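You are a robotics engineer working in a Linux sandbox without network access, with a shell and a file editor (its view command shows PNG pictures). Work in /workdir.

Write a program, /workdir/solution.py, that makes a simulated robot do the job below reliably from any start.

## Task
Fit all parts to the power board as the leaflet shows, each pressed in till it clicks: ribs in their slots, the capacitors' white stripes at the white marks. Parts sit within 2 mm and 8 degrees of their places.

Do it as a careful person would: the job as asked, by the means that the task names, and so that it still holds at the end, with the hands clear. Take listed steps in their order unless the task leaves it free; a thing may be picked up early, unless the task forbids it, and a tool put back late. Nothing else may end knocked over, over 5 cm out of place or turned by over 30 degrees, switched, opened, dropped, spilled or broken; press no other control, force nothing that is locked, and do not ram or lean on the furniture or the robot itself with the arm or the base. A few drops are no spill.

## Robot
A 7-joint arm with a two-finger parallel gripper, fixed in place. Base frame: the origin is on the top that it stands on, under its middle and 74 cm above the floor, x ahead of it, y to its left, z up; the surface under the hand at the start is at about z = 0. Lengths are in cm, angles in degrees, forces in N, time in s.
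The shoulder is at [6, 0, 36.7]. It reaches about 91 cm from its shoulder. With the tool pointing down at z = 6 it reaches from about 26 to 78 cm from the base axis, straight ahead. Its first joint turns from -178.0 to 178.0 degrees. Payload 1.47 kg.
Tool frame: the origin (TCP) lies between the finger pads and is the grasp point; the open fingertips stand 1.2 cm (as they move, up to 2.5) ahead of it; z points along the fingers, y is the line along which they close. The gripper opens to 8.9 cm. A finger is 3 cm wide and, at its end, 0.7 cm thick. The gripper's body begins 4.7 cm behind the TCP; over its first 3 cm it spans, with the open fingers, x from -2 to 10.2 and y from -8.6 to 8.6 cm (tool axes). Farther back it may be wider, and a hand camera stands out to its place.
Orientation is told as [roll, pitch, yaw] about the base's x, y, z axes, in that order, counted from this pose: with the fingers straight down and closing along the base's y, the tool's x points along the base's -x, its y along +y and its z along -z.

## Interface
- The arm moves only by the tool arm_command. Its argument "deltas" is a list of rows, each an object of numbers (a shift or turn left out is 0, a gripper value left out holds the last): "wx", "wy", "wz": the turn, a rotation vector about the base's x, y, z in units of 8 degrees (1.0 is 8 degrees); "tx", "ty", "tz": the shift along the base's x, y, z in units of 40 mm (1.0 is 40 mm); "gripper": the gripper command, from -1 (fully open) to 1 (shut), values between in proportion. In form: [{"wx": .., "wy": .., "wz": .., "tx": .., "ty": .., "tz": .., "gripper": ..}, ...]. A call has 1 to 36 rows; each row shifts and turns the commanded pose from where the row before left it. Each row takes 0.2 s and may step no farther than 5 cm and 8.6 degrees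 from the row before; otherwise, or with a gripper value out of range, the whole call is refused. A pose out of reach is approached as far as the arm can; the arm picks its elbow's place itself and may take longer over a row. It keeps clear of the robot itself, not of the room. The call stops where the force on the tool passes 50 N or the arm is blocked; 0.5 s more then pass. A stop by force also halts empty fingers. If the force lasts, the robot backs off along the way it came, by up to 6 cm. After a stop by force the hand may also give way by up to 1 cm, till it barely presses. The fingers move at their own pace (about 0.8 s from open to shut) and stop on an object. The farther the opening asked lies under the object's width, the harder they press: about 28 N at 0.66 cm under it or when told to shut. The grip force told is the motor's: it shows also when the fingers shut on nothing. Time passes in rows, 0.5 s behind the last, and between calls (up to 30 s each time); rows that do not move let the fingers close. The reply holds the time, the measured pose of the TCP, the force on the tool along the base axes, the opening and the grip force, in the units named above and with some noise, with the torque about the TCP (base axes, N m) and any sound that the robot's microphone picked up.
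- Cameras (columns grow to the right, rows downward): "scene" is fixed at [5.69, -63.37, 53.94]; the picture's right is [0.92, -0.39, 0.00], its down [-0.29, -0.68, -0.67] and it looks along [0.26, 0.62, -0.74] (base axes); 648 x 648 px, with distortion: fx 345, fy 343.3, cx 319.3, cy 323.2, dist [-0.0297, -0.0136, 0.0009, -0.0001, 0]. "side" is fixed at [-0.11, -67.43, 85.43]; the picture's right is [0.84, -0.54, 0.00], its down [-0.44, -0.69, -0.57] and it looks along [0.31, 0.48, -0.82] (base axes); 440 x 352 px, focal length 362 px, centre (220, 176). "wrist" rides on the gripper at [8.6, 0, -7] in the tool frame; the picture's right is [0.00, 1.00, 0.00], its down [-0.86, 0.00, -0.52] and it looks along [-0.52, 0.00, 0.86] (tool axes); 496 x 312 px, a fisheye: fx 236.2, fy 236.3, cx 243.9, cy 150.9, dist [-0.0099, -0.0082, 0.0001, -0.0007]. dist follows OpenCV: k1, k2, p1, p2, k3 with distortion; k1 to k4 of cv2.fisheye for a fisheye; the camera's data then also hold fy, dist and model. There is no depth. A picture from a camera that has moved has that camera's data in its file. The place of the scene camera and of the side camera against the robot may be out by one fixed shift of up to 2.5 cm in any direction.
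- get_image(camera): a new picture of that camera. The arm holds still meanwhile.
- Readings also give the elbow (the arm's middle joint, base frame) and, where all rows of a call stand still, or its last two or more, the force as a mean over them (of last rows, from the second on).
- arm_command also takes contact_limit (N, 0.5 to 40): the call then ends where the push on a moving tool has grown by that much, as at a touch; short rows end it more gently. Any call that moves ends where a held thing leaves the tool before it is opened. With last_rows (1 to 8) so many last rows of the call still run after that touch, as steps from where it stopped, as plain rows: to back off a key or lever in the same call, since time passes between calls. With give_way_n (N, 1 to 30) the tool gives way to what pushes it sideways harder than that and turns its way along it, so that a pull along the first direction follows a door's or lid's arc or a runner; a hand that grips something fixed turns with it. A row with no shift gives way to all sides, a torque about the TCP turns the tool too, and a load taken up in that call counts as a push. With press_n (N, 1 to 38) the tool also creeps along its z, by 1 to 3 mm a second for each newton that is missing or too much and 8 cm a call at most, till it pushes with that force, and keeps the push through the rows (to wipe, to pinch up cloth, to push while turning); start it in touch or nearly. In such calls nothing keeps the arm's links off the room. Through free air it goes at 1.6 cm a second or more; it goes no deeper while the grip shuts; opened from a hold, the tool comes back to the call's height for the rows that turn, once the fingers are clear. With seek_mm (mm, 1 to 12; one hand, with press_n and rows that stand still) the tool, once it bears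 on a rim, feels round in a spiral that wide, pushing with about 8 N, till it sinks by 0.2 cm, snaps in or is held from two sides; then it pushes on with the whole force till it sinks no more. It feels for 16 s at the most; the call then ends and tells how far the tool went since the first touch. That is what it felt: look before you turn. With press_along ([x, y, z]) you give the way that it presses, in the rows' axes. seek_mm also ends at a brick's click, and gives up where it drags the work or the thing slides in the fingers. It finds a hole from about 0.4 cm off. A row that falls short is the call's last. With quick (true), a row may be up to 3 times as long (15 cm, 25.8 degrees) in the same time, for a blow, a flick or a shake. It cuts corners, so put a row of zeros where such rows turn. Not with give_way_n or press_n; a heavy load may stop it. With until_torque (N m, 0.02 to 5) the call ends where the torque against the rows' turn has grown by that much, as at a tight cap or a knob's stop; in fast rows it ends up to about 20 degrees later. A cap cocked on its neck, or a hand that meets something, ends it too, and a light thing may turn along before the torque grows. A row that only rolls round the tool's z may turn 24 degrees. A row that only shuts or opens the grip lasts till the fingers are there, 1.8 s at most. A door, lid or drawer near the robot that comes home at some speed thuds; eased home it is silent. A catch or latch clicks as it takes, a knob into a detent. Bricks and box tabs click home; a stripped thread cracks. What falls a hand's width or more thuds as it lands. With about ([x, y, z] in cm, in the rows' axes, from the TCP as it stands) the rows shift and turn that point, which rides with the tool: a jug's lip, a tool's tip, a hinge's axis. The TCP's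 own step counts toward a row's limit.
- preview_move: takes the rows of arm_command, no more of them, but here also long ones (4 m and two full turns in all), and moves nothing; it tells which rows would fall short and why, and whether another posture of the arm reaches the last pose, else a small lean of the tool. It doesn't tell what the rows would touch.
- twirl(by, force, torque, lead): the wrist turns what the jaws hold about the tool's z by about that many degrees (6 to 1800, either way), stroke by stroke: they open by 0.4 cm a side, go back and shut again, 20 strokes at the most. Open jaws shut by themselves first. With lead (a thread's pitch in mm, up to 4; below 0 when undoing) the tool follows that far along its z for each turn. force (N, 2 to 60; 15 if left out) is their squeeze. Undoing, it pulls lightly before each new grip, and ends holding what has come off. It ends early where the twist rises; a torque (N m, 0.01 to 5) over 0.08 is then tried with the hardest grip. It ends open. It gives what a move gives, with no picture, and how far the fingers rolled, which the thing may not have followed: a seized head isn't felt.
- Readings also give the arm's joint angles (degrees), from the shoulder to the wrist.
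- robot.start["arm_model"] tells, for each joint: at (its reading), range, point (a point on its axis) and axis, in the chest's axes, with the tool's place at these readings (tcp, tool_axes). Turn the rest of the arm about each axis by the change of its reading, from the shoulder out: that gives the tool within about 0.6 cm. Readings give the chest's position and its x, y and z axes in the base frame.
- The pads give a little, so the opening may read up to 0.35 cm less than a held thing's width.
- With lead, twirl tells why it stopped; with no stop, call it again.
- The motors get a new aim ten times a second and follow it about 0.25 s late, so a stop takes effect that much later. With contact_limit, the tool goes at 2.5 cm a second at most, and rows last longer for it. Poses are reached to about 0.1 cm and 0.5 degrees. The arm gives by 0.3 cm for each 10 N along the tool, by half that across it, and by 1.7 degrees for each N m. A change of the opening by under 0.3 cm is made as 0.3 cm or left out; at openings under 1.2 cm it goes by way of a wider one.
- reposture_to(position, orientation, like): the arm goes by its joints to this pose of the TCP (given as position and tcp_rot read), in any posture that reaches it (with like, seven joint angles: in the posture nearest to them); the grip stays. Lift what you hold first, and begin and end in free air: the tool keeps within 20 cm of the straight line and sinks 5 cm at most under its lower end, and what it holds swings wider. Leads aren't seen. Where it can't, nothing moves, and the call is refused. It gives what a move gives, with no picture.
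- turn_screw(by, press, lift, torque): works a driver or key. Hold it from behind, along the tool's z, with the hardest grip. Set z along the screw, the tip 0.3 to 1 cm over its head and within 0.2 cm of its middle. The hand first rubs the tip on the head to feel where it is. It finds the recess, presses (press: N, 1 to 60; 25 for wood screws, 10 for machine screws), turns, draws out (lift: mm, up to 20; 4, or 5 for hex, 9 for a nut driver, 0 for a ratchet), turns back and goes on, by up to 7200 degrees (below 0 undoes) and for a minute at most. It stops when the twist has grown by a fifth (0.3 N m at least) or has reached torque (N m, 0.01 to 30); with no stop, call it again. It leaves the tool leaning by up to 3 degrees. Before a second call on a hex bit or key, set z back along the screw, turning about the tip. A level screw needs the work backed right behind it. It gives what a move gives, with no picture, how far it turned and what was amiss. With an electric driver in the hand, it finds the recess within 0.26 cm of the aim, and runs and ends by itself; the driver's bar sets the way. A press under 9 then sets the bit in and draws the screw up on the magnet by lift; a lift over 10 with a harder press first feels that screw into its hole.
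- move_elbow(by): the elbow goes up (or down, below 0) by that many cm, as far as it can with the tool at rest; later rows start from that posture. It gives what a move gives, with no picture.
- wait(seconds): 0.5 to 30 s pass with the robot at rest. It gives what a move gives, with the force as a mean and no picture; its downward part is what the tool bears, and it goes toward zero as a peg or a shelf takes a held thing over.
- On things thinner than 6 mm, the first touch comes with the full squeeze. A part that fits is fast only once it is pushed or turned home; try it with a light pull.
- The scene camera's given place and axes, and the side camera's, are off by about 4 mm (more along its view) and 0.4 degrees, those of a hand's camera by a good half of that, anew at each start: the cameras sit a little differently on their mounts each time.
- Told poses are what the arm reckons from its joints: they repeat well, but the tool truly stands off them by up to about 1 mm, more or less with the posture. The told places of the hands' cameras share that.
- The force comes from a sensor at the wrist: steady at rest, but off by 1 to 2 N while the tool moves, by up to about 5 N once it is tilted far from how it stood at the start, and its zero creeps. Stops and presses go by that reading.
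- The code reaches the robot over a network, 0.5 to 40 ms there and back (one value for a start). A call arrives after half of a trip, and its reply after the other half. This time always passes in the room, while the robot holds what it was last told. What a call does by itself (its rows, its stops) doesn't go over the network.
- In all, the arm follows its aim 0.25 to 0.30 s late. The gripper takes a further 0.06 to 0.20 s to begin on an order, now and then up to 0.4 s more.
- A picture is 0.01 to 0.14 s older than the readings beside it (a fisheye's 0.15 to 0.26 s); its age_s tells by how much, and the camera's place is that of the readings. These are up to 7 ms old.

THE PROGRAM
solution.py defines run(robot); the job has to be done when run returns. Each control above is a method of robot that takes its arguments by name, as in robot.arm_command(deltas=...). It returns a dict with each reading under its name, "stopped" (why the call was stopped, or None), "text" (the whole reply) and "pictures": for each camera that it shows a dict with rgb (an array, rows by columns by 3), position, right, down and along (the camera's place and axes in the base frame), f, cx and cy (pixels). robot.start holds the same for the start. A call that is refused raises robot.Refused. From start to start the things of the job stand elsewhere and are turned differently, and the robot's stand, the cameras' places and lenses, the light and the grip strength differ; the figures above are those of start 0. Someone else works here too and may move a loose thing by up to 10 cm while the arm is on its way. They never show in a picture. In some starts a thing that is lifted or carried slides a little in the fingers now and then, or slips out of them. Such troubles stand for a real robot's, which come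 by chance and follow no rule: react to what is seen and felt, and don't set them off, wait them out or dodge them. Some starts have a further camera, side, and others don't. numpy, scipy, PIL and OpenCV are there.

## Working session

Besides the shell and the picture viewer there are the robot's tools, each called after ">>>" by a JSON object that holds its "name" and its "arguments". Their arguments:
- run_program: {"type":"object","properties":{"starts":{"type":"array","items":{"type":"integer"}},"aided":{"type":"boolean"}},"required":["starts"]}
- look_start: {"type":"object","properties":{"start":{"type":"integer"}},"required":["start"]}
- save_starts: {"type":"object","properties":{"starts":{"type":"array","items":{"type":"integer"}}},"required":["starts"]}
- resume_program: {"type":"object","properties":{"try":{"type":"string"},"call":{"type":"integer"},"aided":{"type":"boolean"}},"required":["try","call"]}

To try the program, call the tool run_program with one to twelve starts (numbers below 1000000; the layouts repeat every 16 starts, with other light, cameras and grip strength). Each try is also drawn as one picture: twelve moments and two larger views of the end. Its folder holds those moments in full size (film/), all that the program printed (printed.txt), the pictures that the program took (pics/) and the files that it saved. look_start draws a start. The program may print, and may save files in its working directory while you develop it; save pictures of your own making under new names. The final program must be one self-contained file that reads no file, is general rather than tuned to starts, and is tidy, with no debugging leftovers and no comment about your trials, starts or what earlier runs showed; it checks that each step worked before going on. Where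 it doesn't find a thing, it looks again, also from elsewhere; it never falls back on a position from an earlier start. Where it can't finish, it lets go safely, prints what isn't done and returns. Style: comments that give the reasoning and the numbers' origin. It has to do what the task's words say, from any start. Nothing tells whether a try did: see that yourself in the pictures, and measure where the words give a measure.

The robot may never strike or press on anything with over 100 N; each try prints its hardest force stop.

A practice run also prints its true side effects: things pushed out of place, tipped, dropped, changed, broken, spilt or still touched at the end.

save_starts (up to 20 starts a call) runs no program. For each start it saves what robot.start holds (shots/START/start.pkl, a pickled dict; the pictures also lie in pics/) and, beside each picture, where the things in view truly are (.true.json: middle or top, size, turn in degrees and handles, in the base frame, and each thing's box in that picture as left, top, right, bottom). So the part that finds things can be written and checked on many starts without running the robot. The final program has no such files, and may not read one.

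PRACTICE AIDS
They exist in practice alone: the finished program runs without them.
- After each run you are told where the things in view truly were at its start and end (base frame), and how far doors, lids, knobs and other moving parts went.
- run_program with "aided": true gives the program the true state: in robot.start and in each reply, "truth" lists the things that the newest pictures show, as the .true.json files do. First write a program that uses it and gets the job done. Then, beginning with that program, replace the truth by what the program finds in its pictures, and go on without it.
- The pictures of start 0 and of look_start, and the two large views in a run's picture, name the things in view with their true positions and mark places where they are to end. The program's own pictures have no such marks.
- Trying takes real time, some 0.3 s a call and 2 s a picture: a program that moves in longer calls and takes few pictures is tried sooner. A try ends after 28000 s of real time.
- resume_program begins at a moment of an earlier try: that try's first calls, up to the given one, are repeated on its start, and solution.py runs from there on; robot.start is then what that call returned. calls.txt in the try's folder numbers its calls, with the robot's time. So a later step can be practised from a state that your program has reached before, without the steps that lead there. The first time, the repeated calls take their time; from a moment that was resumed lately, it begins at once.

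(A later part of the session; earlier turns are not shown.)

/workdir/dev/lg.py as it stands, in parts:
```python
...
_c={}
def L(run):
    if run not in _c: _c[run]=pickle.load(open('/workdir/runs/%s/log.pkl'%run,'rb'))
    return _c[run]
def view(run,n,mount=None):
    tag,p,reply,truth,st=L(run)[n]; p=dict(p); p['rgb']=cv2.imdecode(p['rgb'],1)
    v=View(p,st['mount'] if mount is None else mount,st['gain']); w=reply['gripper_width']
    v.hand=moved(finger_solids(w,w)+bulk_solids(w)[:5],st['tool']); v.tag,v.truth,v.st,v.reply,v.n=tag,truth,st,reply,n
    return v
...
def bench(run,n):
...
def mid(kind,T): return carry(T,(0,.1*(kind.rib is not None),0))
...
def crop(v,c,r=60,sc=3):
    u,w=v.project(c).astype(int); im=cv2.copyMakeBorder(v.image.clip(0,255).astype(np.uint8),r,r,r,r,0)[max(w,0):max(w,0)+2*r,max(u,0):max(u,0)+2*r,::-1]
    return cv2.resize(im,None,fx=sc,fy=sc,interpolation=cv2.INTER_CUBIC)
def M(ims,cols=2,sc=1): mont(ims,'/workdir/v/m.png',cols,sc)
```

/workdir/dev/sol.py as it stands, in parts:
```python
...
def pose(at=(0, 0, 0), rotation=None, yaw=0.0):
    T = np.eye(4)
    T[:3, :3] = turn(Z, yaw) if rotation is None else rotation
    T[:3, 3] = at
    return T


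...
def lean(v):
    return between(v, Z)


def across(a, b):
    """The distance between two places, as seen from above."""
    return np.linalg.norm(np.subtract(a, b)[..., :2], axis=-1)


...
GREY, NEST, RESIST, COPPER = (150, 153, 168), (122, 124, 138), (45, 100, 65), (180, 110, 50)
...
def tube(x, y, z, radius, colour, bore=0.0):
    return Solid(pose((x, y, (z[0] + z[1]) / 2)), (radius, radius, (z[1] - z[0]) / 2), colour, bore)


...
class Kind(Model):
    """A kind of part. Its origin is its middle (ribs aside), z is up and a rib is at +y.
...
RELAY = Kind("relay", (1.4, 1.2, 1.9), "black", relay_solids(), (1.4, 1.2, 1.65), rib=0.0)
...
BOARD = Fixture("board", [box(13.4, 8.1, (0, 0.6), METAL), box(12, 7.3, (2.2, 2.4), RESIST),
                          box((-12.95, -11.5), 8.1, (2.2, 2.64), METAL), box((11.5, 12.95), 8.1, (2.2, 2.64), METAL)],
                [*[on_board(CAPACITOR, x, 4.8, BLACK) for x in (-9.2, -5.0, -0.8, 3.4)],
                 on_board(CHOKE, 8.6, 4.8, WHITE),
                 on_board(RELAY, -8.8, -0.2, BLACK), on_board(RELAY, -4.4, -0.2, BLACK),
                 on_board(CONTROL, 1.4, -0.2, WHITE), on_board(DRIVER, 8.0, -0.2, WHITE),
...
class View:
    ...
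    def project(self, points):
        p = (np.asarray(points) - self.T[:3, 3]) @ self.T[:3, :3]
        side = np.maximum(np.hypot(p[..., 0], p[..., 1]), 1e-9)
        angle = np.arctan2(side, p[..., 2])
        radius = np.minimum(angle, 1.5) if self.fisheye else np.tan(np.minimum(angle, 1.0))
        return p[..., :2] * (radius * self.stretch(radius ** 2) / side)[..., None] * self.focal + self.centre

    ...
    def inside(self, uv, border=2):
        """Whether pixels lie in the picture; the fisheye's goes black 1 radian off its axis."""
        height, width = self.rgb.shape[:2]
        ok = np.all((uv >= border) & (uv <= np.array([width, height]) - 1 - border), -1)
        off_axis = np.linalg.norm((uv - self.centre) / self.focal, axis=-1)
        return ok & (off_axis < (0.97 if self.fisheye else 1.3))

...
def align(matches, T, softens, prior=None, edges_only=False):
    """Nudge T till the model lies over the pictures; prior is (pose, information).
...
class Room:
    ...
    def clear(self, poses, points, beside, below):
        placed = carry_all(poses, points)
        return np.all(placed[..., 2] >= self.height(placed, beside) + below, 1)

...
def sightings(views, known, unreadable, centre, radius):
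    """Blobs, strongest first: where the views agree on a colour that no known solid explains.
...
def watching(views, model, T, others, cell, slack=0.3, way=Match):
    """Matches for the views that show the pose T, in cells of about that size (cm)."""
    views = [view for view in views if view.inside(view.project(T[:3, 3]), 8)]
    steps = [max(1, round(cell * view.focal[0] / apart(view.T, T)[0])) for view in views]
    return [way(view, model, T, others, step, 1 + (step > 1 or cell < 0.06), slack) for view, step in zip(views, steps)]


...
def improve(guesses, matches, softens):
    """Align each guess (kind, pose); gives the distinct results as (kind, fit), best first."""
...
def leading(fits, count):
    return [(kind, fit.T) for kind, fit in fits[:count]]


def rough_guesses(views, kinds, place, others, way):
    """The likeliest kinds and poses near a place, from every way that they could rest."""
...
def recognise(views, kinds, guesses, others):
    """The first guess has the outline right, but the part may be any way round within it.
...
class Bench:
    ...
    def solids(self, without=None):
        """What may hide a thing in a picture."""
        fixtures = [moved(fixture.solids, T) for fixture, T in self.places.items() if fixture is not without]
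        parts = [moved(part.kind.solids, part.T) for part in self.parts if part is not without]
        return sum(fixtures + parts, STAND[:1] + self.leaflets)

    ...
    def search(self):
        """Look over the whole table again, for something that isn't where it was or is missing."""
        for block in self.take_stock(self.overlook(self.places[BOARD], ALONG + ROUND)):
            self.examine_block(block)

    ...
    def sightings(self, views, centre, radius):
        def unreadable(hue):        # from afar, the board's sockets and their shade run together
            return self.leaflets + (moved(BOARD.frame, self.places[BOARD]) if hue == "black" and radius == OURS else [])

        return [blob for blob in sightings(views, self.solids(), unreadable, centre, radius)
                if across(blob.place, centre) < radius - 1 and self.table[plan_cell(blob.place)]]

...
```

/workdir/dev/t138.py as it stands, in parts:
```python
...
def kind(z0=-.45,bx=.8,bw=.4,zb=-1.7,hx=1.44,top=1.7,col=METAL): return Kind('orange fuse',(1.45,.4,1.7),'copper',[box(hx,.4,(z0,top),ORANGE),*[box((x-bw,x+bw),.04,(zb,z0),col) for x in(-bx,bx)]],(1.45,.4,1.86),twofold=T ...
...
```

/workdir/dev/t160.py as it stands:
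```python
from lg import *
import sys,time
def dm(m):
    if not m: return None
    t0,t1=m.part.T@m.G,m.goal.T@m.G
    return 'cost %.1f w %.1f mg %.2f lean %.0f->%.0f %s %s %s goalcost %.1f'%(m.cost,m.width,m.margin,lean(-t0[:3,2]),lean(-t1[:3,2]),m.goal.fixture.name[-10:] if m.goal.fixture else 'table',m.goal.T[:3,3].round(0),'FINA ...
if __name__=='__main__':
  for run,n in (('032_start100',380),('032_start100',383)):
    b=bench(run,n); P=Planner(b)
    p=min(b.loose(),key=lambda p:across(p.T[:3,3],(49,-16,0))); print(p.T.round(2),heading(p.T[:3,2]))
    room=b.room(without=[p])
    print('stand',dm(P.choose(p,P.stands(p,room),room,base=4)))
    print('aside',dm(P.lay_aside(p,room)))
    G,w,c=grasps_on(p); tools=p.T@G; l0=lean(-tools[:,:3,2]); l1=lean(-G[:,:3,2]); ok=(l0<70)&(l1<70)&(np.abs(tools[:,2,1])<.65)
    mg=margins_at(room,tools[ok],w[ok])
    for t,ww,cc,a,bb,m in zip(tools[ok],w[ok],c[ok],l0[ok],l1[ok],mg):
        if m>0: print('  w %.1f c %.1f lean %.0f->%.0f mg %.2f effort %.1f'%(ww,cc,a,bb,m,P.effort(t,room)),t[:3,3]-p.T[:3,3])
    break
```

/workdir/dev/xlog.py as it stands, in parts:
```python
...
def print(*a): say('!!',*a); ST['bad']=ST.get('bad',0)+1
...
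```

```bash
cd /workdir/dev; cat src/45_parts.py
```

```text
# --------------------------------------------------------------------- finding parts

class Blob:
    """Something of a part's colour that hasn't been made out."""

    def __init__(self, hue, place, strength):
        self.hue, self.place, self.strength = hue, place, strength
        self.solid = tube(*place[:2], (0, max(place[2] + 2, 3)), 2.4, GREY)
        self.real = strength > (0.2 if hue == "black" else 0.08)        # shadows pass for a weak black


class Part:
    """A part. sure: what it is and which way round are beyond doubt. studied: it's known well
    enough to be taken. doubted: how often a last look hasn't borne that out. socket: the
    one that it has been pressed into."""

    def __init__(self, kind, T, sure):
        self.kind, self.T, self.sure = kind, T, sure
        self.studied, self.doubted, self.socket = False, 0, None


def sightings(views, known, unreadable, centre, radius):
    """Blobs, strongest first: where the views agree on a colour that no known solid explains.

    unreadable(hue) gives the solids before which that colour means nothing.
    """
    cell, model = 0.4 if radius < 20 else 0.6, Model(known)
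    span = np.arange(-radius, radius, cell)
    points = centre * [1, 1, 0] + np.stack(np.meshgrid(span, span, np.arange(0.4, 6.8, cell), indexing="ij"), -1)
    votes, counts = np.zeros((2, len(HUES)) + points.shape[:3], np.float32)
    for view in views:
        whole, image = Patch(view), blur(view.image, 0.7)
        depth, faces = whole.render(model, np.eye(4))
        pixel = view.sample(np.arange(depth.size).reshape(depth.shape), points, 0)
        seen = view.open_sight().ravel()[pixel]
        seen &= np.linalg.norm(points - whole.origin, axis=-1) < depth.ravel()[pixel]
        per_cm = view.focal[0] / max(whole.origin[2], 12)
        for n, hue in enumerate(HUES):
            explained = hue_mask(model.colours, hue)[faces] & (faces >= 0)
            explained = grow(explained | np.isfinite(whole.depth_of(unreadable(hue))), 1 + 0.25 * per_cm)
            coloured = hue_mask(image, hue) & ~explained
            coloured = ~grow(~grow(coloured, 0.5 * per_cm), 0.5 * per_cm)       # over ribs, lids and sheen
            telling = seen & ~explained.ravel()[pixel]
            votes[n] += telling & coloured.ravel()[pixel]
            counts[n] += telling
    blobs, shares = [], dict(zip(HUES, votes / (counts + 0.4)))
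    shares["green"] = np.maximum(shares["green"], shares.pop("pure green"))
    for hue, share in shares.items():
        filled = ndimage.gaussian_filter(share ** 3, 0.7 / cell, mode="constant")
        peaks = (filled == ndimage.maximum_filter(filled, int(3 / cell))) & (filled > 0.04)
        blobs += [Blob(hue, place, strength) for place, strength in zip(points[peaks], filled[peaks])]
    return sorted(blobs, key=lambda blob: -blob.strength)


def watching(views, model, T, others, cell, slack=0.3, way=Match):
    """Matches for the views that show the pose T, in cells of about that size (cm)."""
    views = [view for view in views if view.inside(view.project(T[:3, 3]), 8)]
    steps = [max(1, round(cell * view.focal[0] / apart(view.T, T)[0])) for view in views]
    return [way(view, model, T, others, step, 1 + (step > 1 or cell < 0.06), slack) for view, step in zip(views, steps)]


def alike(kind, A, B):
    """Whether two poses come to the same. A lying capacitor may roll as it likes. Which end
    of a terminal block or of a lying fuse is which is settled by its screws or blades."""
    if kind is CAPACITOR and lean(A[:3, 2]) > 45:
        return A[:3, 2] @ B[:3, 2] > 0.85
    same = [B] + [end_over_end(kind, B)] * bool(kind in TERMINALS or kind in FUSES and abs(B[2, 2]) < 0.7)
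    return min(apart(A, other @ pose(yaw=yaw))[1] for other in same for yaw in (0, 180)[:1 + kind.twofold]) < 30


def end_over_end(kind, T):
    return T @ pose(2 * kind.core, turn(Y, 180))


def blades_seen(views, kind, T, others):
    """How much edge the views show where T has a fuse's blades. These may be as grey as
    the table, but their rims give 0.1 to 0.3 where the table gives 0.02."""
    rims = carry(T, [(x, 0, z) for x in (-1.2, -0.4, 0.4, 1.2) for z in (-0.9, -1.2, -1.5, -1.7)])
    edges = []
    for view in views:
        steep = np.linalg.norm(slopes_of(np.log(blur(view.image, 0.7) + 20)), axis=0).mean(-1)
        taken = grow(np.isfinite(Patch(view).depth_of(others + view.hand + moved(kind.solids[:1], T))), 4)
        edges.append(view.sample(np.where(taken, np.nan, ndimage.maximum_filter(steep, 3)), rims))
    return np.nansum(edges) / (np.isfinite(edges).sum() + 1)


def screws_seen(views, kind, T, others):
    """Above 0 where T has a terminal block's screws at the right end, below 0 if at the other.

    The least green fifth of an end is 0.2 as green as the rest with screws, 0.85 without.
    """
    strip = np.stack(np.meshgrid(np.linspace(-1, 1, 15) * (kind.half[0] - 0.25), np.linspace(-0.3, 0.3, 5), 1.5), -1)
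    evidence = 0
    for view in views:
        facing = unit(view.T[:3, 3] - T[:3, 3]) @ T[:3, 2]
        points = carry(T, strip.reshape(-1, 3) * np.sign(facing))
        front = view.sample(Patch(view).depth_of(others + view.hand), points, 0)
        if abs(facing) > 0.35 and np.all(front > np.linalg.norm(points - view.T[:3, 3], axis=1) - 0.3):
            r, g, b = np.moveaxis(blur(view.image, 0.5), -1, 0)
            least, most = np.percentile(view.sample((2 * g - r - b) / (r + g + b + 20), points), (20, 85))
            if most > 0.25:
                evidence += np.sign(facing) * (abs(facing) - 0.25) * (0.58 - max(least, 0) / most)
    return evidence


RESTING = [turn(Z, yaw) @ face for yaw in range(0, 360, 30)
           for face in (turn(X, 0), turn(X, 90), turn(X, -90), turn(X, 180), turn(Y, 90), turn(Y, -90))]
SPINS = {CAPACITOR: [turn(Z, yaw) @ turn(X, flip) for yaw in range(0, 360, 20) for flip in (0, 180)],
         CHOKE: [turn(Y, roll) for roll in range(0, 360, 30)]}
FITS = 0.48     # a part in its true pose has a share of 0.1 to 0.45, in a false one mostly over 0.55


def improve(guesses, matches, softens):
    """Align each guess (kind, pose); gives the distinct results as (kind, fit), best first."""
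    fits, distinct = [], []
    for kind, T in guesses:
        for match in matches:
            match.model = kind
        fit = align(matches, T, softens)
        fit.left += 4 * max(-0.3 - carry(fit.T, kind.points)[:, 2].min(), 0)     # nothing sinks into the table
        fits.append((kind, fit))
    for kind, fit in sorted(fits, key=lambda f: f[1].left):
        if not any(kind is other and alike(kind, fit.T, kept.T) for other, kept in distinct):
            distinct.append((kind, fit))
    return distinct


def leading(fits, count):
    return [(kind, fit.T) for kind, fit in fits[:count]]


def rough_guesses(views, kinds, place, others, way):
    """The likeliest kinds and poses near a place, from every way that they could rest."""
    anything = Kind("part", (2.7, 2.7, 2.3), kinds[0].hue, [tube(0, 0, (-2.3, 2.3), 2.7, GREY)], (0, 0, 0))
    matches = watching(views, anything, pose(place), others, 0.25, 0.5, way)
    guesses = [(kind, pose((*place[:2], max(place[2], np.abs(R[2]) @ kind.half)), R))
               for kind in kinds for R in RESTING]
    fits = improve(guesses, matches, (2, 1, 0.5))
    return leading(improve(leading(fits, 14), matches, np.repeat((1, 0.5, 0), 3)), 3)


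def recognise(views, kinds, guesses, others):
    """The first guess has the outline right, but the part may be any way round within it.
    Gives the part that explains the views best and its share, or 1 if it can't be real."""
    kind, T = guesses[0]
    guesses = guesses + [(other, T @ pose(kind.core - R @ other.core, R))
                         for other in kinds if np.abs(other.half - kind.half).max() < 0.6
                         for R in SPINS.get(other, QUARTER_TURNS)
                         if abs(np.abs(R[2]) @ other.half - kind.half[2]) < 0.7]
    matches = [m for way in (Match, Outline) for m in watching(views, kind, T, others, 0.14, 0.6, way)]
    fits = improve(leading(improve(guesses, matches, (0.5, 0)), 4), matches, (0.5, 0, 0, 0, 0))
    kind, T = leading(fits, 1)[0]
    sure = len(fits) == 1 or fits[1][1].left > fits[0][1].left + 0.4
    if kind in TERMINALS:
        screws = screws_seen(views, kind, T, others)
        T, sure = T if screws > 0 else end_over_end(kind, T), sure and abs(screws) > 0.07
    if kind in FUSES and abs(T[2, 2]) < 0.7:
        blades = np.subtract(*(blades_seen(views, kind, way, others) for way in (T, end_over_end(kind, T))))
        T, sure = T if blades > -0.03 else end_over_end(kind, T), sure and abs(blades) > 0.03
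    fit = align(watching(views, kind, T, others, 0.07), T, (0.5, 0, 0, 0))
    # A deep shadow or another black thing can pass for a relay, but never fits as sharply.
    real = -0.5 < fit.T[2, 3] < 8.5 and (fit.edges > 0.72 and fit.share < 0.38 if kind is RELAY else fit.edges > 0.3)
    return Part(kind, fit.T, sure and fit.share < FITS and fit.area > 6), fit.share if real else 1


def steadied(kind, T, floor):
    """The pose made exactly level, if it's within a fit's error of resting flat on the floor
    (a lying choke or card never does), else None."""
    k = np.abs(T[2, :3]).argmax()
    up, height = T[:3, k] * np.sign(T[2, k]), kind.half[k]
    if kind is CAPACITOR and k < 2:
        up = unit(Z - T[2, 2] * T[:3, 2])
    if lean(up) > 5 or abs(T[2, 3] - floor - height) > 0.3 or k < 2 and kind in (CHOKE, *CARDS):
        return None
    return nudged(T, np.r_[0, 0, floor + height - T[2, 3], np.cross(up, Z)])


UNTURNED = belief([0.5, 0.5, 0.5, 0.05, 0.05, 0.05])
CLOSING_IN = (2, 1, 1, 0.5, 0, 0, 0)


def weighed(view, believed, seen, spread):
    """The shift from a believed place, whose covariance is spread, that one picture warrants;
    and how far the two lie apart across the line of sight. Along that line a picture tells next
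    to nothing: a part that looks 3 % small seems 0.4 cm further off."""
    sight, shift = unit(believed - view.T[:3, 3]), seen - believed
    noise = 0.08 ** 2 * np.eye(3) + 0.6 ** 2 * np.outer(sight, sight)
    return spread @ np.linalg.solve(spread + noise, shift), np.linalg.norm(np.cross(sight, shift))
```

```bash
cd /workdir/dev; for s in 108 114 100; do echo == $s; grep -A14 "CHAOS DROP relay" ../runs/032_start$s/log.txt | cut -c1-170 | grep -v "hover\|took\|hold\|touch\|socket d"; done
```

```text
== 108
 876 CHAOS DROP relay [34.03 32.26  9.83]
 879 !! relay: dropped on purpose
 879   let go at [34.08 32.24  9.8 ] f [1. 0. 0.]
 894 EXAMINE [34. 32.  4.] #85-87  []
 910 EXAMINE [77. 24.  2.] #88-90  [('cop', 0.39)]
 931 EXAMINE [31. -6.  5.] #91-93  []
 962 EXAMINE [88. 23.  2.] #94-97  [('bla', 0.61), ('bla', 0.48), ('cop', 0.18)]
 989 EXAMINE [24. 31.  2.] #98-100 relay ERR[ 0.01 -0.03 -0.  ] tilt 95/94 yaw -0 []
 989 TAKE relay at [24. 31.  2.] cost 14.4 w 3.8 mg 0.25 lean 19->30 table[46. 17.] lying
1018   let go at [46.54 17.02  1.2 ] f [0. 0. 0.]
1031 EXAMINE [46. 17.  1.] #103-105 relay ERR[ 0.   -0.06 -0.03] tilt 90/90 yaw -0 []
== 114
1085 CHAOS DROP relay [ 35.86 -34.4    9.47]
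1087 !! relay: dropped on purpose
1087   let go at [ 35.93 -34.4    9.5 ] f [1. 1. 0.]
1100 EXAMINE [ 36. -34.   4.] #106-108  [('bla', 0.49)]
1117 EXAMINE [ 35. -14.   1.] #109-111 relay ERR[-0.1   0.01 -0.02] tilt 90/90 yaw -0 []
1117 TAKE relay at [ 35. -15.   1.] cost 8.4 w 2.8 mg 0.60 lean 60->30 table[51. -6.] up
1150   let go at [51.02 -5.5   2.03] f [1. 1. 1.]
1152 TAKE relay at [51. -6.  2.] cost 1.6 w 2.8 mg 0.60 lean 0->0 board FINAL
== 100
 846 CHAOS DROP relay [ 39.59 -36.85  12.23]
 848 !! relay: dropped on purpose
 848   let go at [ 39.54 -36.83  12.29] f [-0.  0. -0.]
 865 EXAMINE [ 40. -37.   4.] #87-89  []
 888 EXAMINE [ 69. -33.   1.] #90-92 relay ERR[-0.05 -0.09  0.03] tilt 90/90 yaw -1 []
 888 TAKE relay at [ 69. -33.   1.] cost 7.9 w 2.8 mg 0.60 lean 45->45 table[ 52. -10.] up
 915   let go at [51.54 -9.53  1.96] f [-1.  0.  1.]
 918 TAKE relay at [ 52. -10.   2.] cost 1.0 w 2.8 mg 0.60 lean 0->0 board FINAL
```

```bash
cd /workdir/dev; cat > t164.py <<'E'
from t160 import *
ims=[]
for run,ns in (('032_start108',(85,86,87)),('032_start114',(106,107,108)),('032_start100',(87,88,89))):
    c=[t for t in L(run)[ns[0]][3] if t['name']=='relay' and t['centre'][2]>3][0]; print(run,c['centre'],c['tilt'],c['yaw'])
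    for n in ns:
        v=view(run,n); ims.append(crop(v,np.array(c['centre']),55,3))
    b=bench(run,ns[-1]); vs=[view(run,n) for n in ns]
    print([(x.hue,x.place.round(1),round(float(x.strength),2)) for x in b.sightings(vs,np.array(c['centre']),9)])
M(ims,3)
E
python3 t164.py; sed -n '/^class Match/,/^def belief/p' src/20_vision.py
```

```text
032_start108 [34.7, 35.2, 5.5] 105 3.0
[('black', array([35.3, 36.6,  6. ]), 0.13), ('black', array([38.1, 36.2,  4. ]), 0.08)]
032_start114 [29.2, -35.3, 4.5] 117 91.0
[('black', array([ 28.6, -35.1,   4.4]), 0.49), ('black', array([ 31.8, -41.9,   3.2]), 0.07), ('black', array([ 26.6, -40.7,   5.6]), 0.04), ('black', array([ 33.8, -32.7,   5.6]), 0.04)]
032_start100 [26.6, -32.0, 4.7] 155 26.0
[('black', array([ 26.4, -32.6,   4.4]), 0.53), ('green', array([ 23.6, -24.6,   1.6]), 0.15), ('black', array([ 21.6, -34.6,   4. ]), 0.12), ('green', array([ 29.6, -39.4,   6. ]), 0.07)]
class Match(Patch):
    """A patch made ready for laying a model over it near the pose T.

    others: solids that may hide it. slack: how far (cm) it may be from T.
    """

    def __init__(self, view, model, T, others=(), step=1, fine=1, slack=0.3):
        self.range = np.linalg.norm(T[:3, 3] - view.T[:3, 3])
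        self.cell = step * self.range / view.focal[0]       # cm to a cell, at the thing
        super().__init__(view, carry(T, model.corners), step * (4 + slack / self.cell), step, fine)
        self.model = model
        hand = self.depth_of(view.hand)         # the fingers may also be behind what they hold
        self.front = cv2.erode(np.minimum(self.depth_of(list(others)), hand), np.ones((3, 3), np.uint8))
        self.valid &= ~grow(hand < self.range - 4, 2 / step)
        # What lies behind the thing is guessed from round it, but never from its own colour.
        covered = np.isfinite(self.nearest(self.render(model, T)[0]))
        if isinstance(model, Kind):
            covered |= hue_mask(self.image, model.hue) & np.isinf(self.front)
        covered = grow(covered, max(1, 2 / step))
        self.behind = np.where(covered[..., None], fill(self.image, ~covered & self.valid, 1.5), self.image)
        # How many cells a ray's turn moves its picture, to the right and downward.
        r = self.centre_rays
        down, right = np.gradient(r, axis=0), np.gradient(r, axis=1)
        self.per_turn = [n / np.sum(n * d, -1, keepdims=True)
                         for n, d in ((np.cross(down, r), right), (np.cross(right, r), down))]

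    def paint(self, faces):
        """The picture that the model would give, each face as bright as it is seen to be."""
        nominal = self.model.colours
        colours = np.vstack([0.75 * nominal, np.zeros((1, 3), np.float32)])
        on = faces >= 0
        which = faces[on]
        rows, columns = np.nonzero(on)
        rows, columns = rows // self.fine, columns // self.fine
        seen = self.visible[rows, columns].astype(np.float32)
        count = np.bincount(which, seen, len(nominal))[:, None] + 0.5 * self.fine ** 2
        rest = self.behind * (1 - self.shrink(on.astype(np.float32)))[..., None]
        softness = 0.8 / self.step      # the lens's own blur is about 0.8 pixels
        for _ in range(2):
            left = (self.image - blur(self.shrink(colours[faces]) + rest, softness))[rows, columns]
            change = np.stack([np.bincount(which, left[:, c] * seen, len(nominal)) for c in range(3)], 1)
            wanted = colours[:-1] + change / count
            # Shade and sheen change a face's brightness and pale it, but leave its hue.
            lit = nominal * np.clip(np.sum(wanted * nominal, 1) / np.sum(nominal ** 2, 1), 0.25, 1.5)[:, None]
            play = 3 + 0.16 * lit.mean(1, keepdims=True)
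            colours[:-1] = np.clip(wanted, lit - play, lit + 1.3 * play)
        return blur(self.shrink(colours[faces]) + rest, softness)

    def compare(self, T, soften=0.0, edges_only=False):
        """Gauss-Newton terms (H, g) for nudging T, and the areas of misfit that Fit tells of."""
        depth, faces = self.render(self.model, T)
        depth = self.nearest(depth)
        on = np.isfinite(depth)
        reach = 2 * int(2.5 + 2 * soften) + 1
        depth = np.where(on, depth, cv2.erode(depth, np.ones((reach, reach), np.uint8)))
        self.visible = self.valid & (self.front > np.minimum(depth, 1e3) - 0.15) | self.valid & np.isinf(depth)
        painted = self.paint(faces)
        error = (self.image - painted) * self.visible[..., None]
        hidden = self.valid & ~self.visible
        bare = self.misfit(self.image - self.behind)
        left = np.where(hidden, bare, self.misfit(error))
        own = self.visible & np.isfinite(depth)         # the model's cells and a rim round them
        a, b = (np.array(slopes_of(blur(image, 0.6)))[:, own].ravel() for image in (painted, self.image))
        sums = np.array([left.sum(), left[own].sum(), bare[own].sum(), on[own].sum(), a @ b, a @ a, b @ b])
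        if soften:
            error, painted = blur(error, soften), blur(painted, soften)
        if edges_only:
            error = error - blur(error, 3 + 2 * soften)
        slopes = slopes_of(painted)
        use = own & (np.sum(slopes[0] ** 2 + slopes[1] ** 2, -1) > 4)
        error, far = error[use], depth[use][:, None]
        arm = self.origin + self.centre_rays[use] * far - T[:3, 3]
        flows = [np.hstack([d[use], np.cross(arm, d[use])]) / far for d in self.per_turn]
        weight = 1 - self.misfit(error)
        J = -sum(s[use][:, :, None] * f[:, None, :] for s, f in zip(slopes, flows)).reshape(-1, 6)
        # Neighbouring cells err alike, so each counts as if its noise were 60 levels.
        weighted = J.T * np.repeat(weight, error.shape[1]) / 60.0 ** 2
        return weighted @ J, weighted @ error.ravel(), sums * self.cell ** 2

    def details(self, T, rim):
        """The fine detail of the model and of the picture, and the cells rim cm inside the model's outline."""
        self.compare(T)
        faces = self.render(self.model, T)[1]
        inner = self.visible & ~grow(self.shrink(np.float32(faces < 0)) > 0.5, rim / self.cell)
        shades = self.model.colours * np.resize(np.float32([0.6, 0.6, 1]), len(self.model.colours))[:, None]
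        images = [np.log(image + 20) for image in (blur(self.shrink(shades[faces]), 0.8), self.image)]
        return *[image - blur(image, 0.7 / self.cell) for image in images], inner

    def slid_into_place(self, T, within):
        """T shifted along the table, by up to so many cm, to where the details agree best.
        Rows of rims offer many false fits, which small steps never get out of."""
        model, picture, inner = self.details(T, 0.3)
        n = int(within / self.cell) + 1
        picture = np.pad(picture * self.visible[..., None], [(n, n), (n, n), (0, 0)])
        best = cv2.minMaxLoc(cv2.matchTemplate(picture, model * inner[..., None], cv2.TM_CCORR))[3]
        middle = np.array([axis[inner].mean() for axis in self.grid(1)]) if inner.any() else self.low
        rays = np.array([self.view.rays(*uv) for uv in (middle, middle + (np.array(best) - n) * self.step)])
        before, after = rays / rays[:, 2:] * (T[2, 3] + 2 - self.origin[2])
        return shifted(T, after - before)

    @staticmethod
    def misfit(error):
        """0 to 1 for each cell: half at an error of 30 levels."""
        square = np.mean(error ** 2, -1)
        return square / (square + 30.0 ** 2)


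class Outline(Match):
    """A match by the part's colour and by black alone. Shade and sheen can't mislead it,
    so it finds its way from further off."""

    def __init__(self, view, model, T, others, *sizes):
        super().__init__(view, model, T, others, *sizes)
        (u0, v0), (u1, v1) = self.low, self.low + np.multiply(self.size, self.step)
        self.image = self.shrink(self.marks(blur(view.image[v0:v1, u0:u1], 0.6)))
        known = Model(list(others))
        faces = self.render(known, np.eye(4))[1]
        explained = self.shrink(self.marks(known.colours)[faces] * (faces >= 0)[..., None])
        self.behind = self.image * (cv2.dilate(explained, np.ones((3, 3), np.uint8)) > 0)

    def marks(self, image):
        own, black = hue_mask(image, self.model.hue), hue_mask(image, "black")
        return np.float32(np.stack([70 * own, 30 * black], -1))

    def paint(self, faces):
        on = np.float32(faces >= 0)
        marks = self.shrink(self.marks(self.model.colours)[faces] * on[..., None])
        return blur(marks + self.behind * (1 - self.shrink(on))[..., None], 0.5)


class Fit:
    """A pose with its information matrix. left: the area (square cm) that stays unexplained.
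    area: how much of the model is in sight. share: its misfit, against the bare background's.
    edges: how well the model's edges and the picture's agree, as a correlation."""

    def __init__(self, T, H, areas):
        self.T, self.H, self.left, self.area = T, H, areas[0], areas[3]
        self.share = (areas[1] + 0.1) / (areas[2] + 0.1)
        self.edges = areas[4] / np.sqrt(areas[5] * areas[6] + 1)


def belief(sigmas, axes=np.eye(3)):
```

View /workdir/v/m.png

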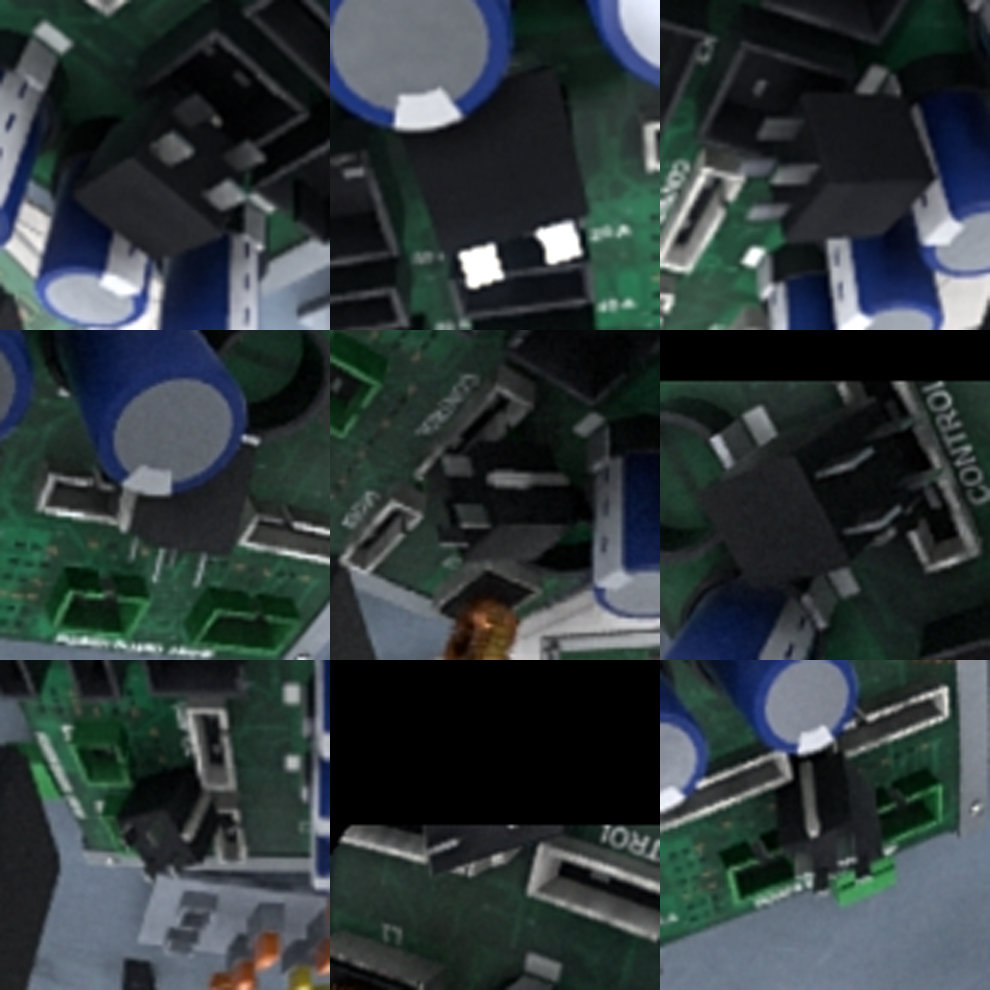

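```bash
cd /workdir/dev; cat > t165.py <<'E'
from t160 import *
import sol
for run in ('032_start108','032_start114','032_start100'):
    Lg=L(run); groups=[]; cur=[]
    t0=[e[2]['time_s'] for e in Lg]
    for n,e in enumerate(Lg):
        c=[t for t in e[3] if t['name']=='relay' and t['centre'][2]>4.4 and t['tilt']>30 and t['centre'][2]<6.5]
        if c and 'examine' in e[0] and e[4]['held'] is None:
            v=view(run,n); cc=np.array(c[0]['centre'])
            if v.inside(v.project(cc),25) and np.linalg.norm(v.T[:3,3]-cc)<30:
                if cur and n!=cur[-1][0]+1: groups.append(cur); cur=[]
                cur.append((n,c[0]))
    groups.append(cur)
    for g in [g for g in groups if len(g)>=2][:4]:
        g=g[:4]; ns=[n for n,_ in g]; c=g[0][1]; cc=np.array(c['centre']); vs=[view(run,n) for n in ns]; b=bench(run,ns[-1])
        b.parts=[p for p in b.parts if p.socket or across(p.T[:3,3],cc)>9]
        bl=[x for x in b.sightings(vs,cc,9) if x.hue=='black']; bl=min(bl,key=lambda x:across(x.place,cc)) if bl else None
        print(run,ns,cc,c['tilt'],'blob',bl and (bl.place.round(1),round(float(bl.strength),2)))
        if not bl: continue
        for way in (Outline,Match):
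            t=time.time(); gs=rough_guesses(vs,[RELAY],bl.place,b.solids(),way); p,sh=recognise(vs,[RELAY],gs,b.solids())
            f=align(watching(vs,RELAY,p.T,b.solids(),0.07),p.T,(0,))
            print('   ',way.__name__,'err',(mid(RELAY,p.T)-cc).round(1),'tilt %.0f share %.2f edges %.2f area %.0f %.0fs'%(lean(p.T[:3,2]),f.share,f.edges,f.area,time.time()-t),flush=True)
    lg_c=__import__('lg')._c.clear()
E
python3 t165.py
```

```text
032_start108 [85, 86, 87] [34.7 35.2  5.5] 105 blob (array([35.3, 36.6,  6. ]), 0.13)
    Outline err [-0.2  0.8 -0.3] tilt 75 share 0.38 edges 0.70 area 32 3s
    Match err [1.5 0.8 0.9] tilt 137 share 0.51 edges 0.54 area 32 4s
032_start108 [99, 100] [34.7 35.2  5.5] 105 blob (array([33.7, 36.2,  5.2]), 0.14)
    Outline err [ 0.7  3.2 -0.5] tilt 166 share 1.43 edges 0.55 area 2 2s
    Match err [-1.6  1.4  0.2] tilt 20 share 0.37 edges 0.54 area 10 2s
032_start108 [120, 121] [34.8 35.2  5.3] 108 blob (array([41. , 35.4,  3.6]), 0.1)
    Outline err [ 5.8 -1.3 -2.9] tilt 144 share 0.74 edges 0.35 area 9 2s
    Match err [ 6.6  0.6 -1.3] tilt 96 share 0.82 edges 0.34 area 15 2s
032_start108 [131, 132, 133] [34.8 35.2  5.3] 108 blob (array([35. , 36.6,  5.6]), 0.24)
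    Outline err [-0.7  0.7 -0.3] tilt 93 share 0.39 edges 0.68 area 31 3s
    Match err [1.4 1.7 1.1] tilt 79 share 0.55 edges 0.47 area 31 4s
032_start114 [106, 107, 108] [ 29.2 -35.3   4.5] 117 blob (array([ 28.6, -35.1,   4.4]), 0.49)
    Outline err [-1.   0.1 -0.4] tilt 111 share 0.67 edges 0.32 area 30 3s
    Match err [-0.6  0.1  1.6] tilt 171 share 0.71 edges 0.41 area 31 4s
032_start114 [139, 140, 141, 142] [ 29.2 -35.3   4.5] 117 blob (array([ 29. , -35.5,   3.6]), 0.5)
    Outline err [ 0.3 -0.4 -0.7] tilt 93 share 0.66 edges 0.44 area 37 4s
    Match err [0.4 0.2 0.3] tilt 159 share 0.79 edges 0.32 area 38 5s
032_start114 [155, 156, 157] [ 29.2 -35.3   4.5] 117 blob (array([ 28.6, -35.1,   4. ]), 0.49)
    Outline err [ 0.3 -0.3 -0.4] tilt 85 share 0.51 edges 0.42 area 32 3s
    Match err [-0.1 -0.5  1.2] tilt 103 share 0.65 edges 0.42 area 34 4s
032_start114 [162, 163, 164, 165] [ 29.2 -35.3   4.5] 117 blob (array([ 28.6, -35.9,   4. ]), 0.58)
    Outline err [-0.9 -0.5 -0.3] tilt 103 share 0.39 edges 0.51 area 41 4s
    Match err [-0.1  0.   0. ] tilt 119 share 0.27 edges 0.69 area 48 5s
032_start100 [121, 122, 123, 124] [ 26.6 -32.    4.7] 155 blob (array([ 26.4, -32.2,   4.4]), 0.65)
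    Outline err [-0.4  0.2 -0.3] tilt 93 share 0.46 edges 0.38 area 47 4s
    Match err [-0.9 -0.8  0.8] tilt 162 share 0.56 edges 0.38 area 41 5s
032_start100 [147, 148, 149, 150] [ 26.6 -32.    4.7] 155 blob (array([ 26.4, -32.2,   4.4]), 0.65)
    Outline err [-0.4  0.2 -0.4] tilt 96 share 0.49 edges 0.41 area 48 4s
    Match err [-0.5 -0.1  0.3] tilt 173 share 0.62 edges 0.36 area 45 5s
032_start100 [183, 184, 185, 186] [ 26.6 -32.    4.7] 155 blob (array([ 26.4, -32.2,   4.4]), 0.65)
    Outline err [-0.4  0.2 -0.4] tilt 96 share 0.51 edges 0.43 area 47 5s
    Match err [-0.7 -0.8  0.8] tilt 172 share 0.64 edges 0.38 area 45 5s
032_start100 [191, 192, 193, 194] [ 26.6 -32.    4.7] 155 blob (array([ 26. , -32.6,   4.4]), 0.61)
    Outline err [-0.5  0.2 -0.5] tilt 94 share 0.37 edges 0.46 area 45 4s
    Match err [-1.2 -0.5  0.6] tilt 150 share 0.60 edges 0.34 area 46 5s
```

```bash
cd /workdir/dev; cat > t166.py <<'E'
from t160 import *
import sol,lg
CASES=[('032_start108',[85,86,87]),('032_start108',[131,132,133]),('032_start114',[106,107,108]),('032_start114',[139,140,141,142]),('032_start114',[155,156,157]),('032_start100',[121,122,123,124]),('032_start100',[147,148,149,150]),('032_start100',[191,192,193,194])]
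N=int(sys.argv[1])
TUMBLED=Rotation.random(N,random_state=0).as_matrix()
def rough2(views,kinds,place,others,way):
    anything = Kind("part", (2.7, 2.7, 2.3), kinds[0].hue, [tube(0, 0, (-2.3, 2.3), 2.7, GREY)], (0, 0, 0))
    matches = watching(views, anything, pose(place), others, 0.25, 0.5, way)
    guesses = [(kind, pose(place-R@kind.core, R)) for kind in kinds for R in TUMBLED]
    fits = improve(guesses, matches, (2, 1, 0.5))
    return leading(improve(leading(fits, 14), matches, np.repeat((1, 0.5, 0), 3)), 3)
last=None
for run,ns in CASES:
    if run!=last: lg._c.clear(); last=run
    c=[t for t in L(run)[ns[0]][3] if t['name']=='relay' and t['centre'][2]>4.4 and t['tilt']>30][0]; cc=np.array(c['centre']); vs=[view(run,n) for n in ns]; b=bench(run,ns[-1])
    b.parts=[p for p in b.parts if p.socket or across(p.T[:3,3],cc)>9]
    bl=[x for x in b.sightings(vs,cc,9) if x.hue=='black']; bl=min(bl,key=lambda x:across(x.place,cc))
    print(run,ns,cc,c['tilt'],'blob',bl and (bl.place.round(1),round(float(bl.strength),2)))
    for way in (Outline,Match):
        t=time.time(); gs=rough2(vs,[RELAY],bl.place,b.solids(),way); p,sh=recognise(vs,[RELAY],gs,b.solids())
        f=align(watching(vs,RELAY,p.T,b.solids(),0.07),p.T,(0,))
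        print('   ',way.__name__,'err',(mid(RELAY,p.T)-cc).round(1),'tilt %.0f share %.2f edges %.2f area %.0f %.0fs'%(lean(p.T[:3,2]),f.share,f.edges,f.area,time.time()-t),flush=True)
E
python3 t166.py 150
```

```text
032_start108 [85, 86, 87] [34.7 35.2  5.5] 105 blob (array([35.3, 36.6,  6. ]), 0.13)
    Outline err [-0.2  0.9 -0.3] tilt 80 share 0.40 edges 0.68 area 32 5s
    Match err [1.3 0.8 1.2] tilt 121 share 0.52 edges 0.53 area 31 6s
032_start108 [131, 132, 133] [34.8 35.2  5.3] 108 blob (array([35. , 36.6,  5.6]), 0.24)
    Outline err [-0.3  1.9 -0.2] tilt 107 share 0.57 edges 0.51 area 24 5s
    Match err [1.4 1.3 1.2] tilt 166 share 0.55 edges 0.55 area 29 6s
032_start114 [106, 107, 108] [ 29.2 -35.3   4.5] 117 blob (array([ 28.6, -35.1,   4.4]), 0.49)
    Outline err [-0.9 -0.3 -0.2] tilt 99 share 0.74 edges 0.37 area 29 5s
    Match err [0.  0.5 2. ] tilt 155 share 0.57 edges 0.47 area 31 6s
032_start114 [139, 140, 141, 142] [ 29.2 -35.3   4.5] 117 blob (array([ 29. , -35.5,   3.6]), 0.5)
    Outline err [-0.6 -0.3 -0.5] tilt 86 share 0.59 edges 0.46 area 41 7s
    Match err [ 0.  -0.3  0.6] tilt 161 share 0.65 edges 0.40 area 40 9s
032_start114 [155, 156, 157] [ 29.2 -35.3   4.5] 117 blob (array([ 28.6, -35.1,   4. ]), 0.49)
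    Outline err [-0.7 -0.4 -0.4] tilt 89 share 0.59 edges 0.36 area 33 5s
    Match err [-0.5  0.1  0.9] tilt 88 share 0.61 edges 0.40 area 35 6s
032_start100 [121, 122, 123, 124] [ 26.6 -32.    4.7] 155 blob (array([ 26.4, -32.2,   4.4]), 0.65)
    Outline err [-0.1  0.1 -0. ] tilt 155 share 0.30 edges 0.69 area 42 7s
    Match err [-0.8 -0.5  0.1] tilt 46 share 0.50 edges 0.38 area 46 8s
032_start100 [147, 148, 149, 150] [ 26.6 -32.    4.7] 155 blob (array([ 26.4, -32.2,   4.4]), 0.65)
    Outline err [-0.1  0.1 -0. ] tilt 155 share 0.32 edges 0.71 area 43 7s
    Match err [-0. -0. -0.] tilt 155 share 0.21 edges 0.83 area 43 8s
032_start100 [191, 192, 193, 194] [ 26.6 -32.    4.7] 155 blob (array([ 26. , -32.6,   4.4]), 0.61)
    Outline err [-0.5  0.2 -0.5] tilt 95 share 0.38 edges 0.45 area 45 7s
    Match err [-0.7 -0.3  0.6] tilt 162 share 0.58 edges 0.38 area 45 8s
```

```bash
cd /workdir; python3 - <<'E'
import glob,re,numpy as np
B={0:(34.1,-29,-90),1:(24.75,-23.33,-135),2:(31,-34,180),4:(31,-34,180),7:(31,-34,180),3:(34,41,-90),5:(45.96,4.95,-135),6:(36,-34,180),14:(36,-34,180),15:(36,-34,180),8:(45.96,-2.12,-135),9:(34,31,-90),10:(49.5,8.49,-135),11:(41,-34,180),12:(39,34,0),13:(36,-29,180)}
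n=0
for f in sorted(glob.glob('runs/0[123]*/log.txt')):
    r=int(f[5:8]); s=int(re.search(r'start(\d+)',f)[1])
    if r<15: continue
    Ls=open(f).read().splitlines(); n+=any('SOCKET 14' in l for l in Ls) and r!=32
    for i,l in enumerate(Ls):
        if '!!' in l and ('left the tool' in l or 'slipped out' in l):
            g=next((x for x in Ls[i:i+3] if 'let go' in x),None); tk=next(x for x in Ls[i::-1] if 'took' in x)
            if not g: continue
            p=np.array(re.search(r'at \[([^\]]*)\]',g)[1].split(),float); bx,by,a=B[s%16]; a=np.radians(a); d=p[:2]-(bx,by); q=(d[0]*np.cos(a)+d[1]*np.sin(a),-d[0]*np.sin(a)+d[1]*np.cos(a))
            print(r,s,l.split('!!')[1].split(':')[0],'after %ds'%(int(l.split()[0])-int(tk.split()[0])),'z %.0f'%p[2],'OVER BOARD %.0f,%.0f'%q if abs(q[0])<13.4 and abs(q[1])<8.1 else '')
print(n,'full runs')
E
```

```text
15 10  capacitor after 4s z 6 
15 2  relay after 4s z 10 
16 27  capacitor after 8s z 3 
16 27  driver card after 2s z 6 
16 31  capacitor after 2s z 4 
21 31  control card after 2s z 2 
21 31  Can't put it there after 5s z 2 
23 35  ring choke after 2s z 3 
23 35  ring choke after 3s z 11 
23 35  ring choke after 3s z 10 
23 38  ring choke after 8s z 3 
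23 38  relay after 5s z 9 
23 38  short terminal block after 4s z 9 OVER BOARD 4,-6
23 42  capacitor after 10s z 6 
23 42  capacitor after 4s z 10 
23 42  capacitor after 6s z 21 
23 42  ring choke after 4s z 6 
23 42  ring choke after 3s z 13 
25 48  capacitor after 3s z 10 
25 48  capacitor after 3s z 12 
25 48  ring choke after 8s z 33 
25 48  relay after 5s z 7 
25 48  short terminal block after 7s z 5 
25 53  long terminal block after 9s z 6 
25 57  capacitor after 8s z 10 
25 57  capacitor after 3s z 12 
25 57  short terminal block after 5s z 9 
25 59  ring choke after 3s z 9 
25 59  ring choke after 3s z 13 
25 59  short terminal block after 8s z 17 
25 61  capacitor after 2s z 4 
25 61  relay after 5s z 9 OVER BOARD -11,-5
25 61  relay after 6s z 9 
25 61  short terminal block after 5s z 4 
25 61  long terminal block after 3s z 10 
25 62  capacitor after 3s z 10 
25 63  capacitor after 4s z 10 
25 63  ring choke after 9s z 2 
25 63  Can't put it there after 19s z 2 
26 64  capacitor after 5s z 8 
26 64  capacitor after 2s z 4 
26 66  capacitor after 3s z 10 
26 66  capacitor after 5s z 10 
26 66  capacitor after 13s z 6 
26 66  capacitor after 10s z 15 OVER BOARD -12,7
26 66  relay after 10s z 5 
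26 66  relay after 10s z 5 
26 67  relay after 2s z 4 
26 68  capacitor after 6s z 10 
26 68  short terminal block after 11s z 6 
26 72  capacitor after 8s z 3 
26 72  capacitor after 6s z 14 
26 72  capacitor after 5s z 4 
26 72  capacitor after 5s z 4 
26 72  relay after 11s z 9 
26 73  long terminal block after 8s z 9 
26 73  long terminal block after 6s z 10 
26 75  capacitor after 7s z 8 
26 75  capacitor after 5s z 10 
26 75  relay after 5s z 8 
26 75  short terminal block after 17s z 6 
26 75  short terminal block after 7s z 2 
26 75  short terminal block after 2s z 3 
26 75  long terminal block after 7s z 3 
27 77  relay after 3s z 4 
27 77  long terminal block after 13s z 7 
27 81  capacitor after 7s z 5 
27 81  capacitor after 9s z 6 
27 81  ring choke after 12s z 6 
27 81  ring choke after 1s z 3 
27 81  ring choke after 4s z 11 
27 84  relay after 6s z 5 
27 84  short terminal block after 4s z 5 
28 88  ring choke after 4s z 5 
28 88  orange fuse after 11s z 9 
28 88  orange fuse after 9s z 3 
28 89  capacitor after 2s z 4 
28 90  control card after 1s z 5 
28 91  capacitor after 5s z 8 
28 91  capacitor after 7s z 6 
28 91  ring choke after 4s z 13 
28 91  relay after 4s z 5 
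28 91  Can't put it there after 104s z 7 OVER BOARD 11,-8
28 93  capacitor after 11s z 13 OVER BOARD -4,7
28 93  ring choke after 8s z 7 
28 93  long terminal block after 19s z 2 
28 94  capacitor after 6s z 5 
28 94  capacitor after 8s z 7 
28 94  orange fuse after 1s z 4 
28 96  capacitor after 4s z 6 
28 96  short terminal block after 13s z 3 
28 98  capacitor after 12s z 6 
28 98  control card after 2s z 5 
30 113  yellow fuse after 6s z 9 
30 113  short terminal block after 2s z 3 
30 114  long terminal block after 6s z 3 
32 100  capacitor after 5s z 10 
32 108  capacitor after 14s z 5 
32 108  relay after 2s z 4 
32 114  capacitor after 7s z 5 
69 full runs
```

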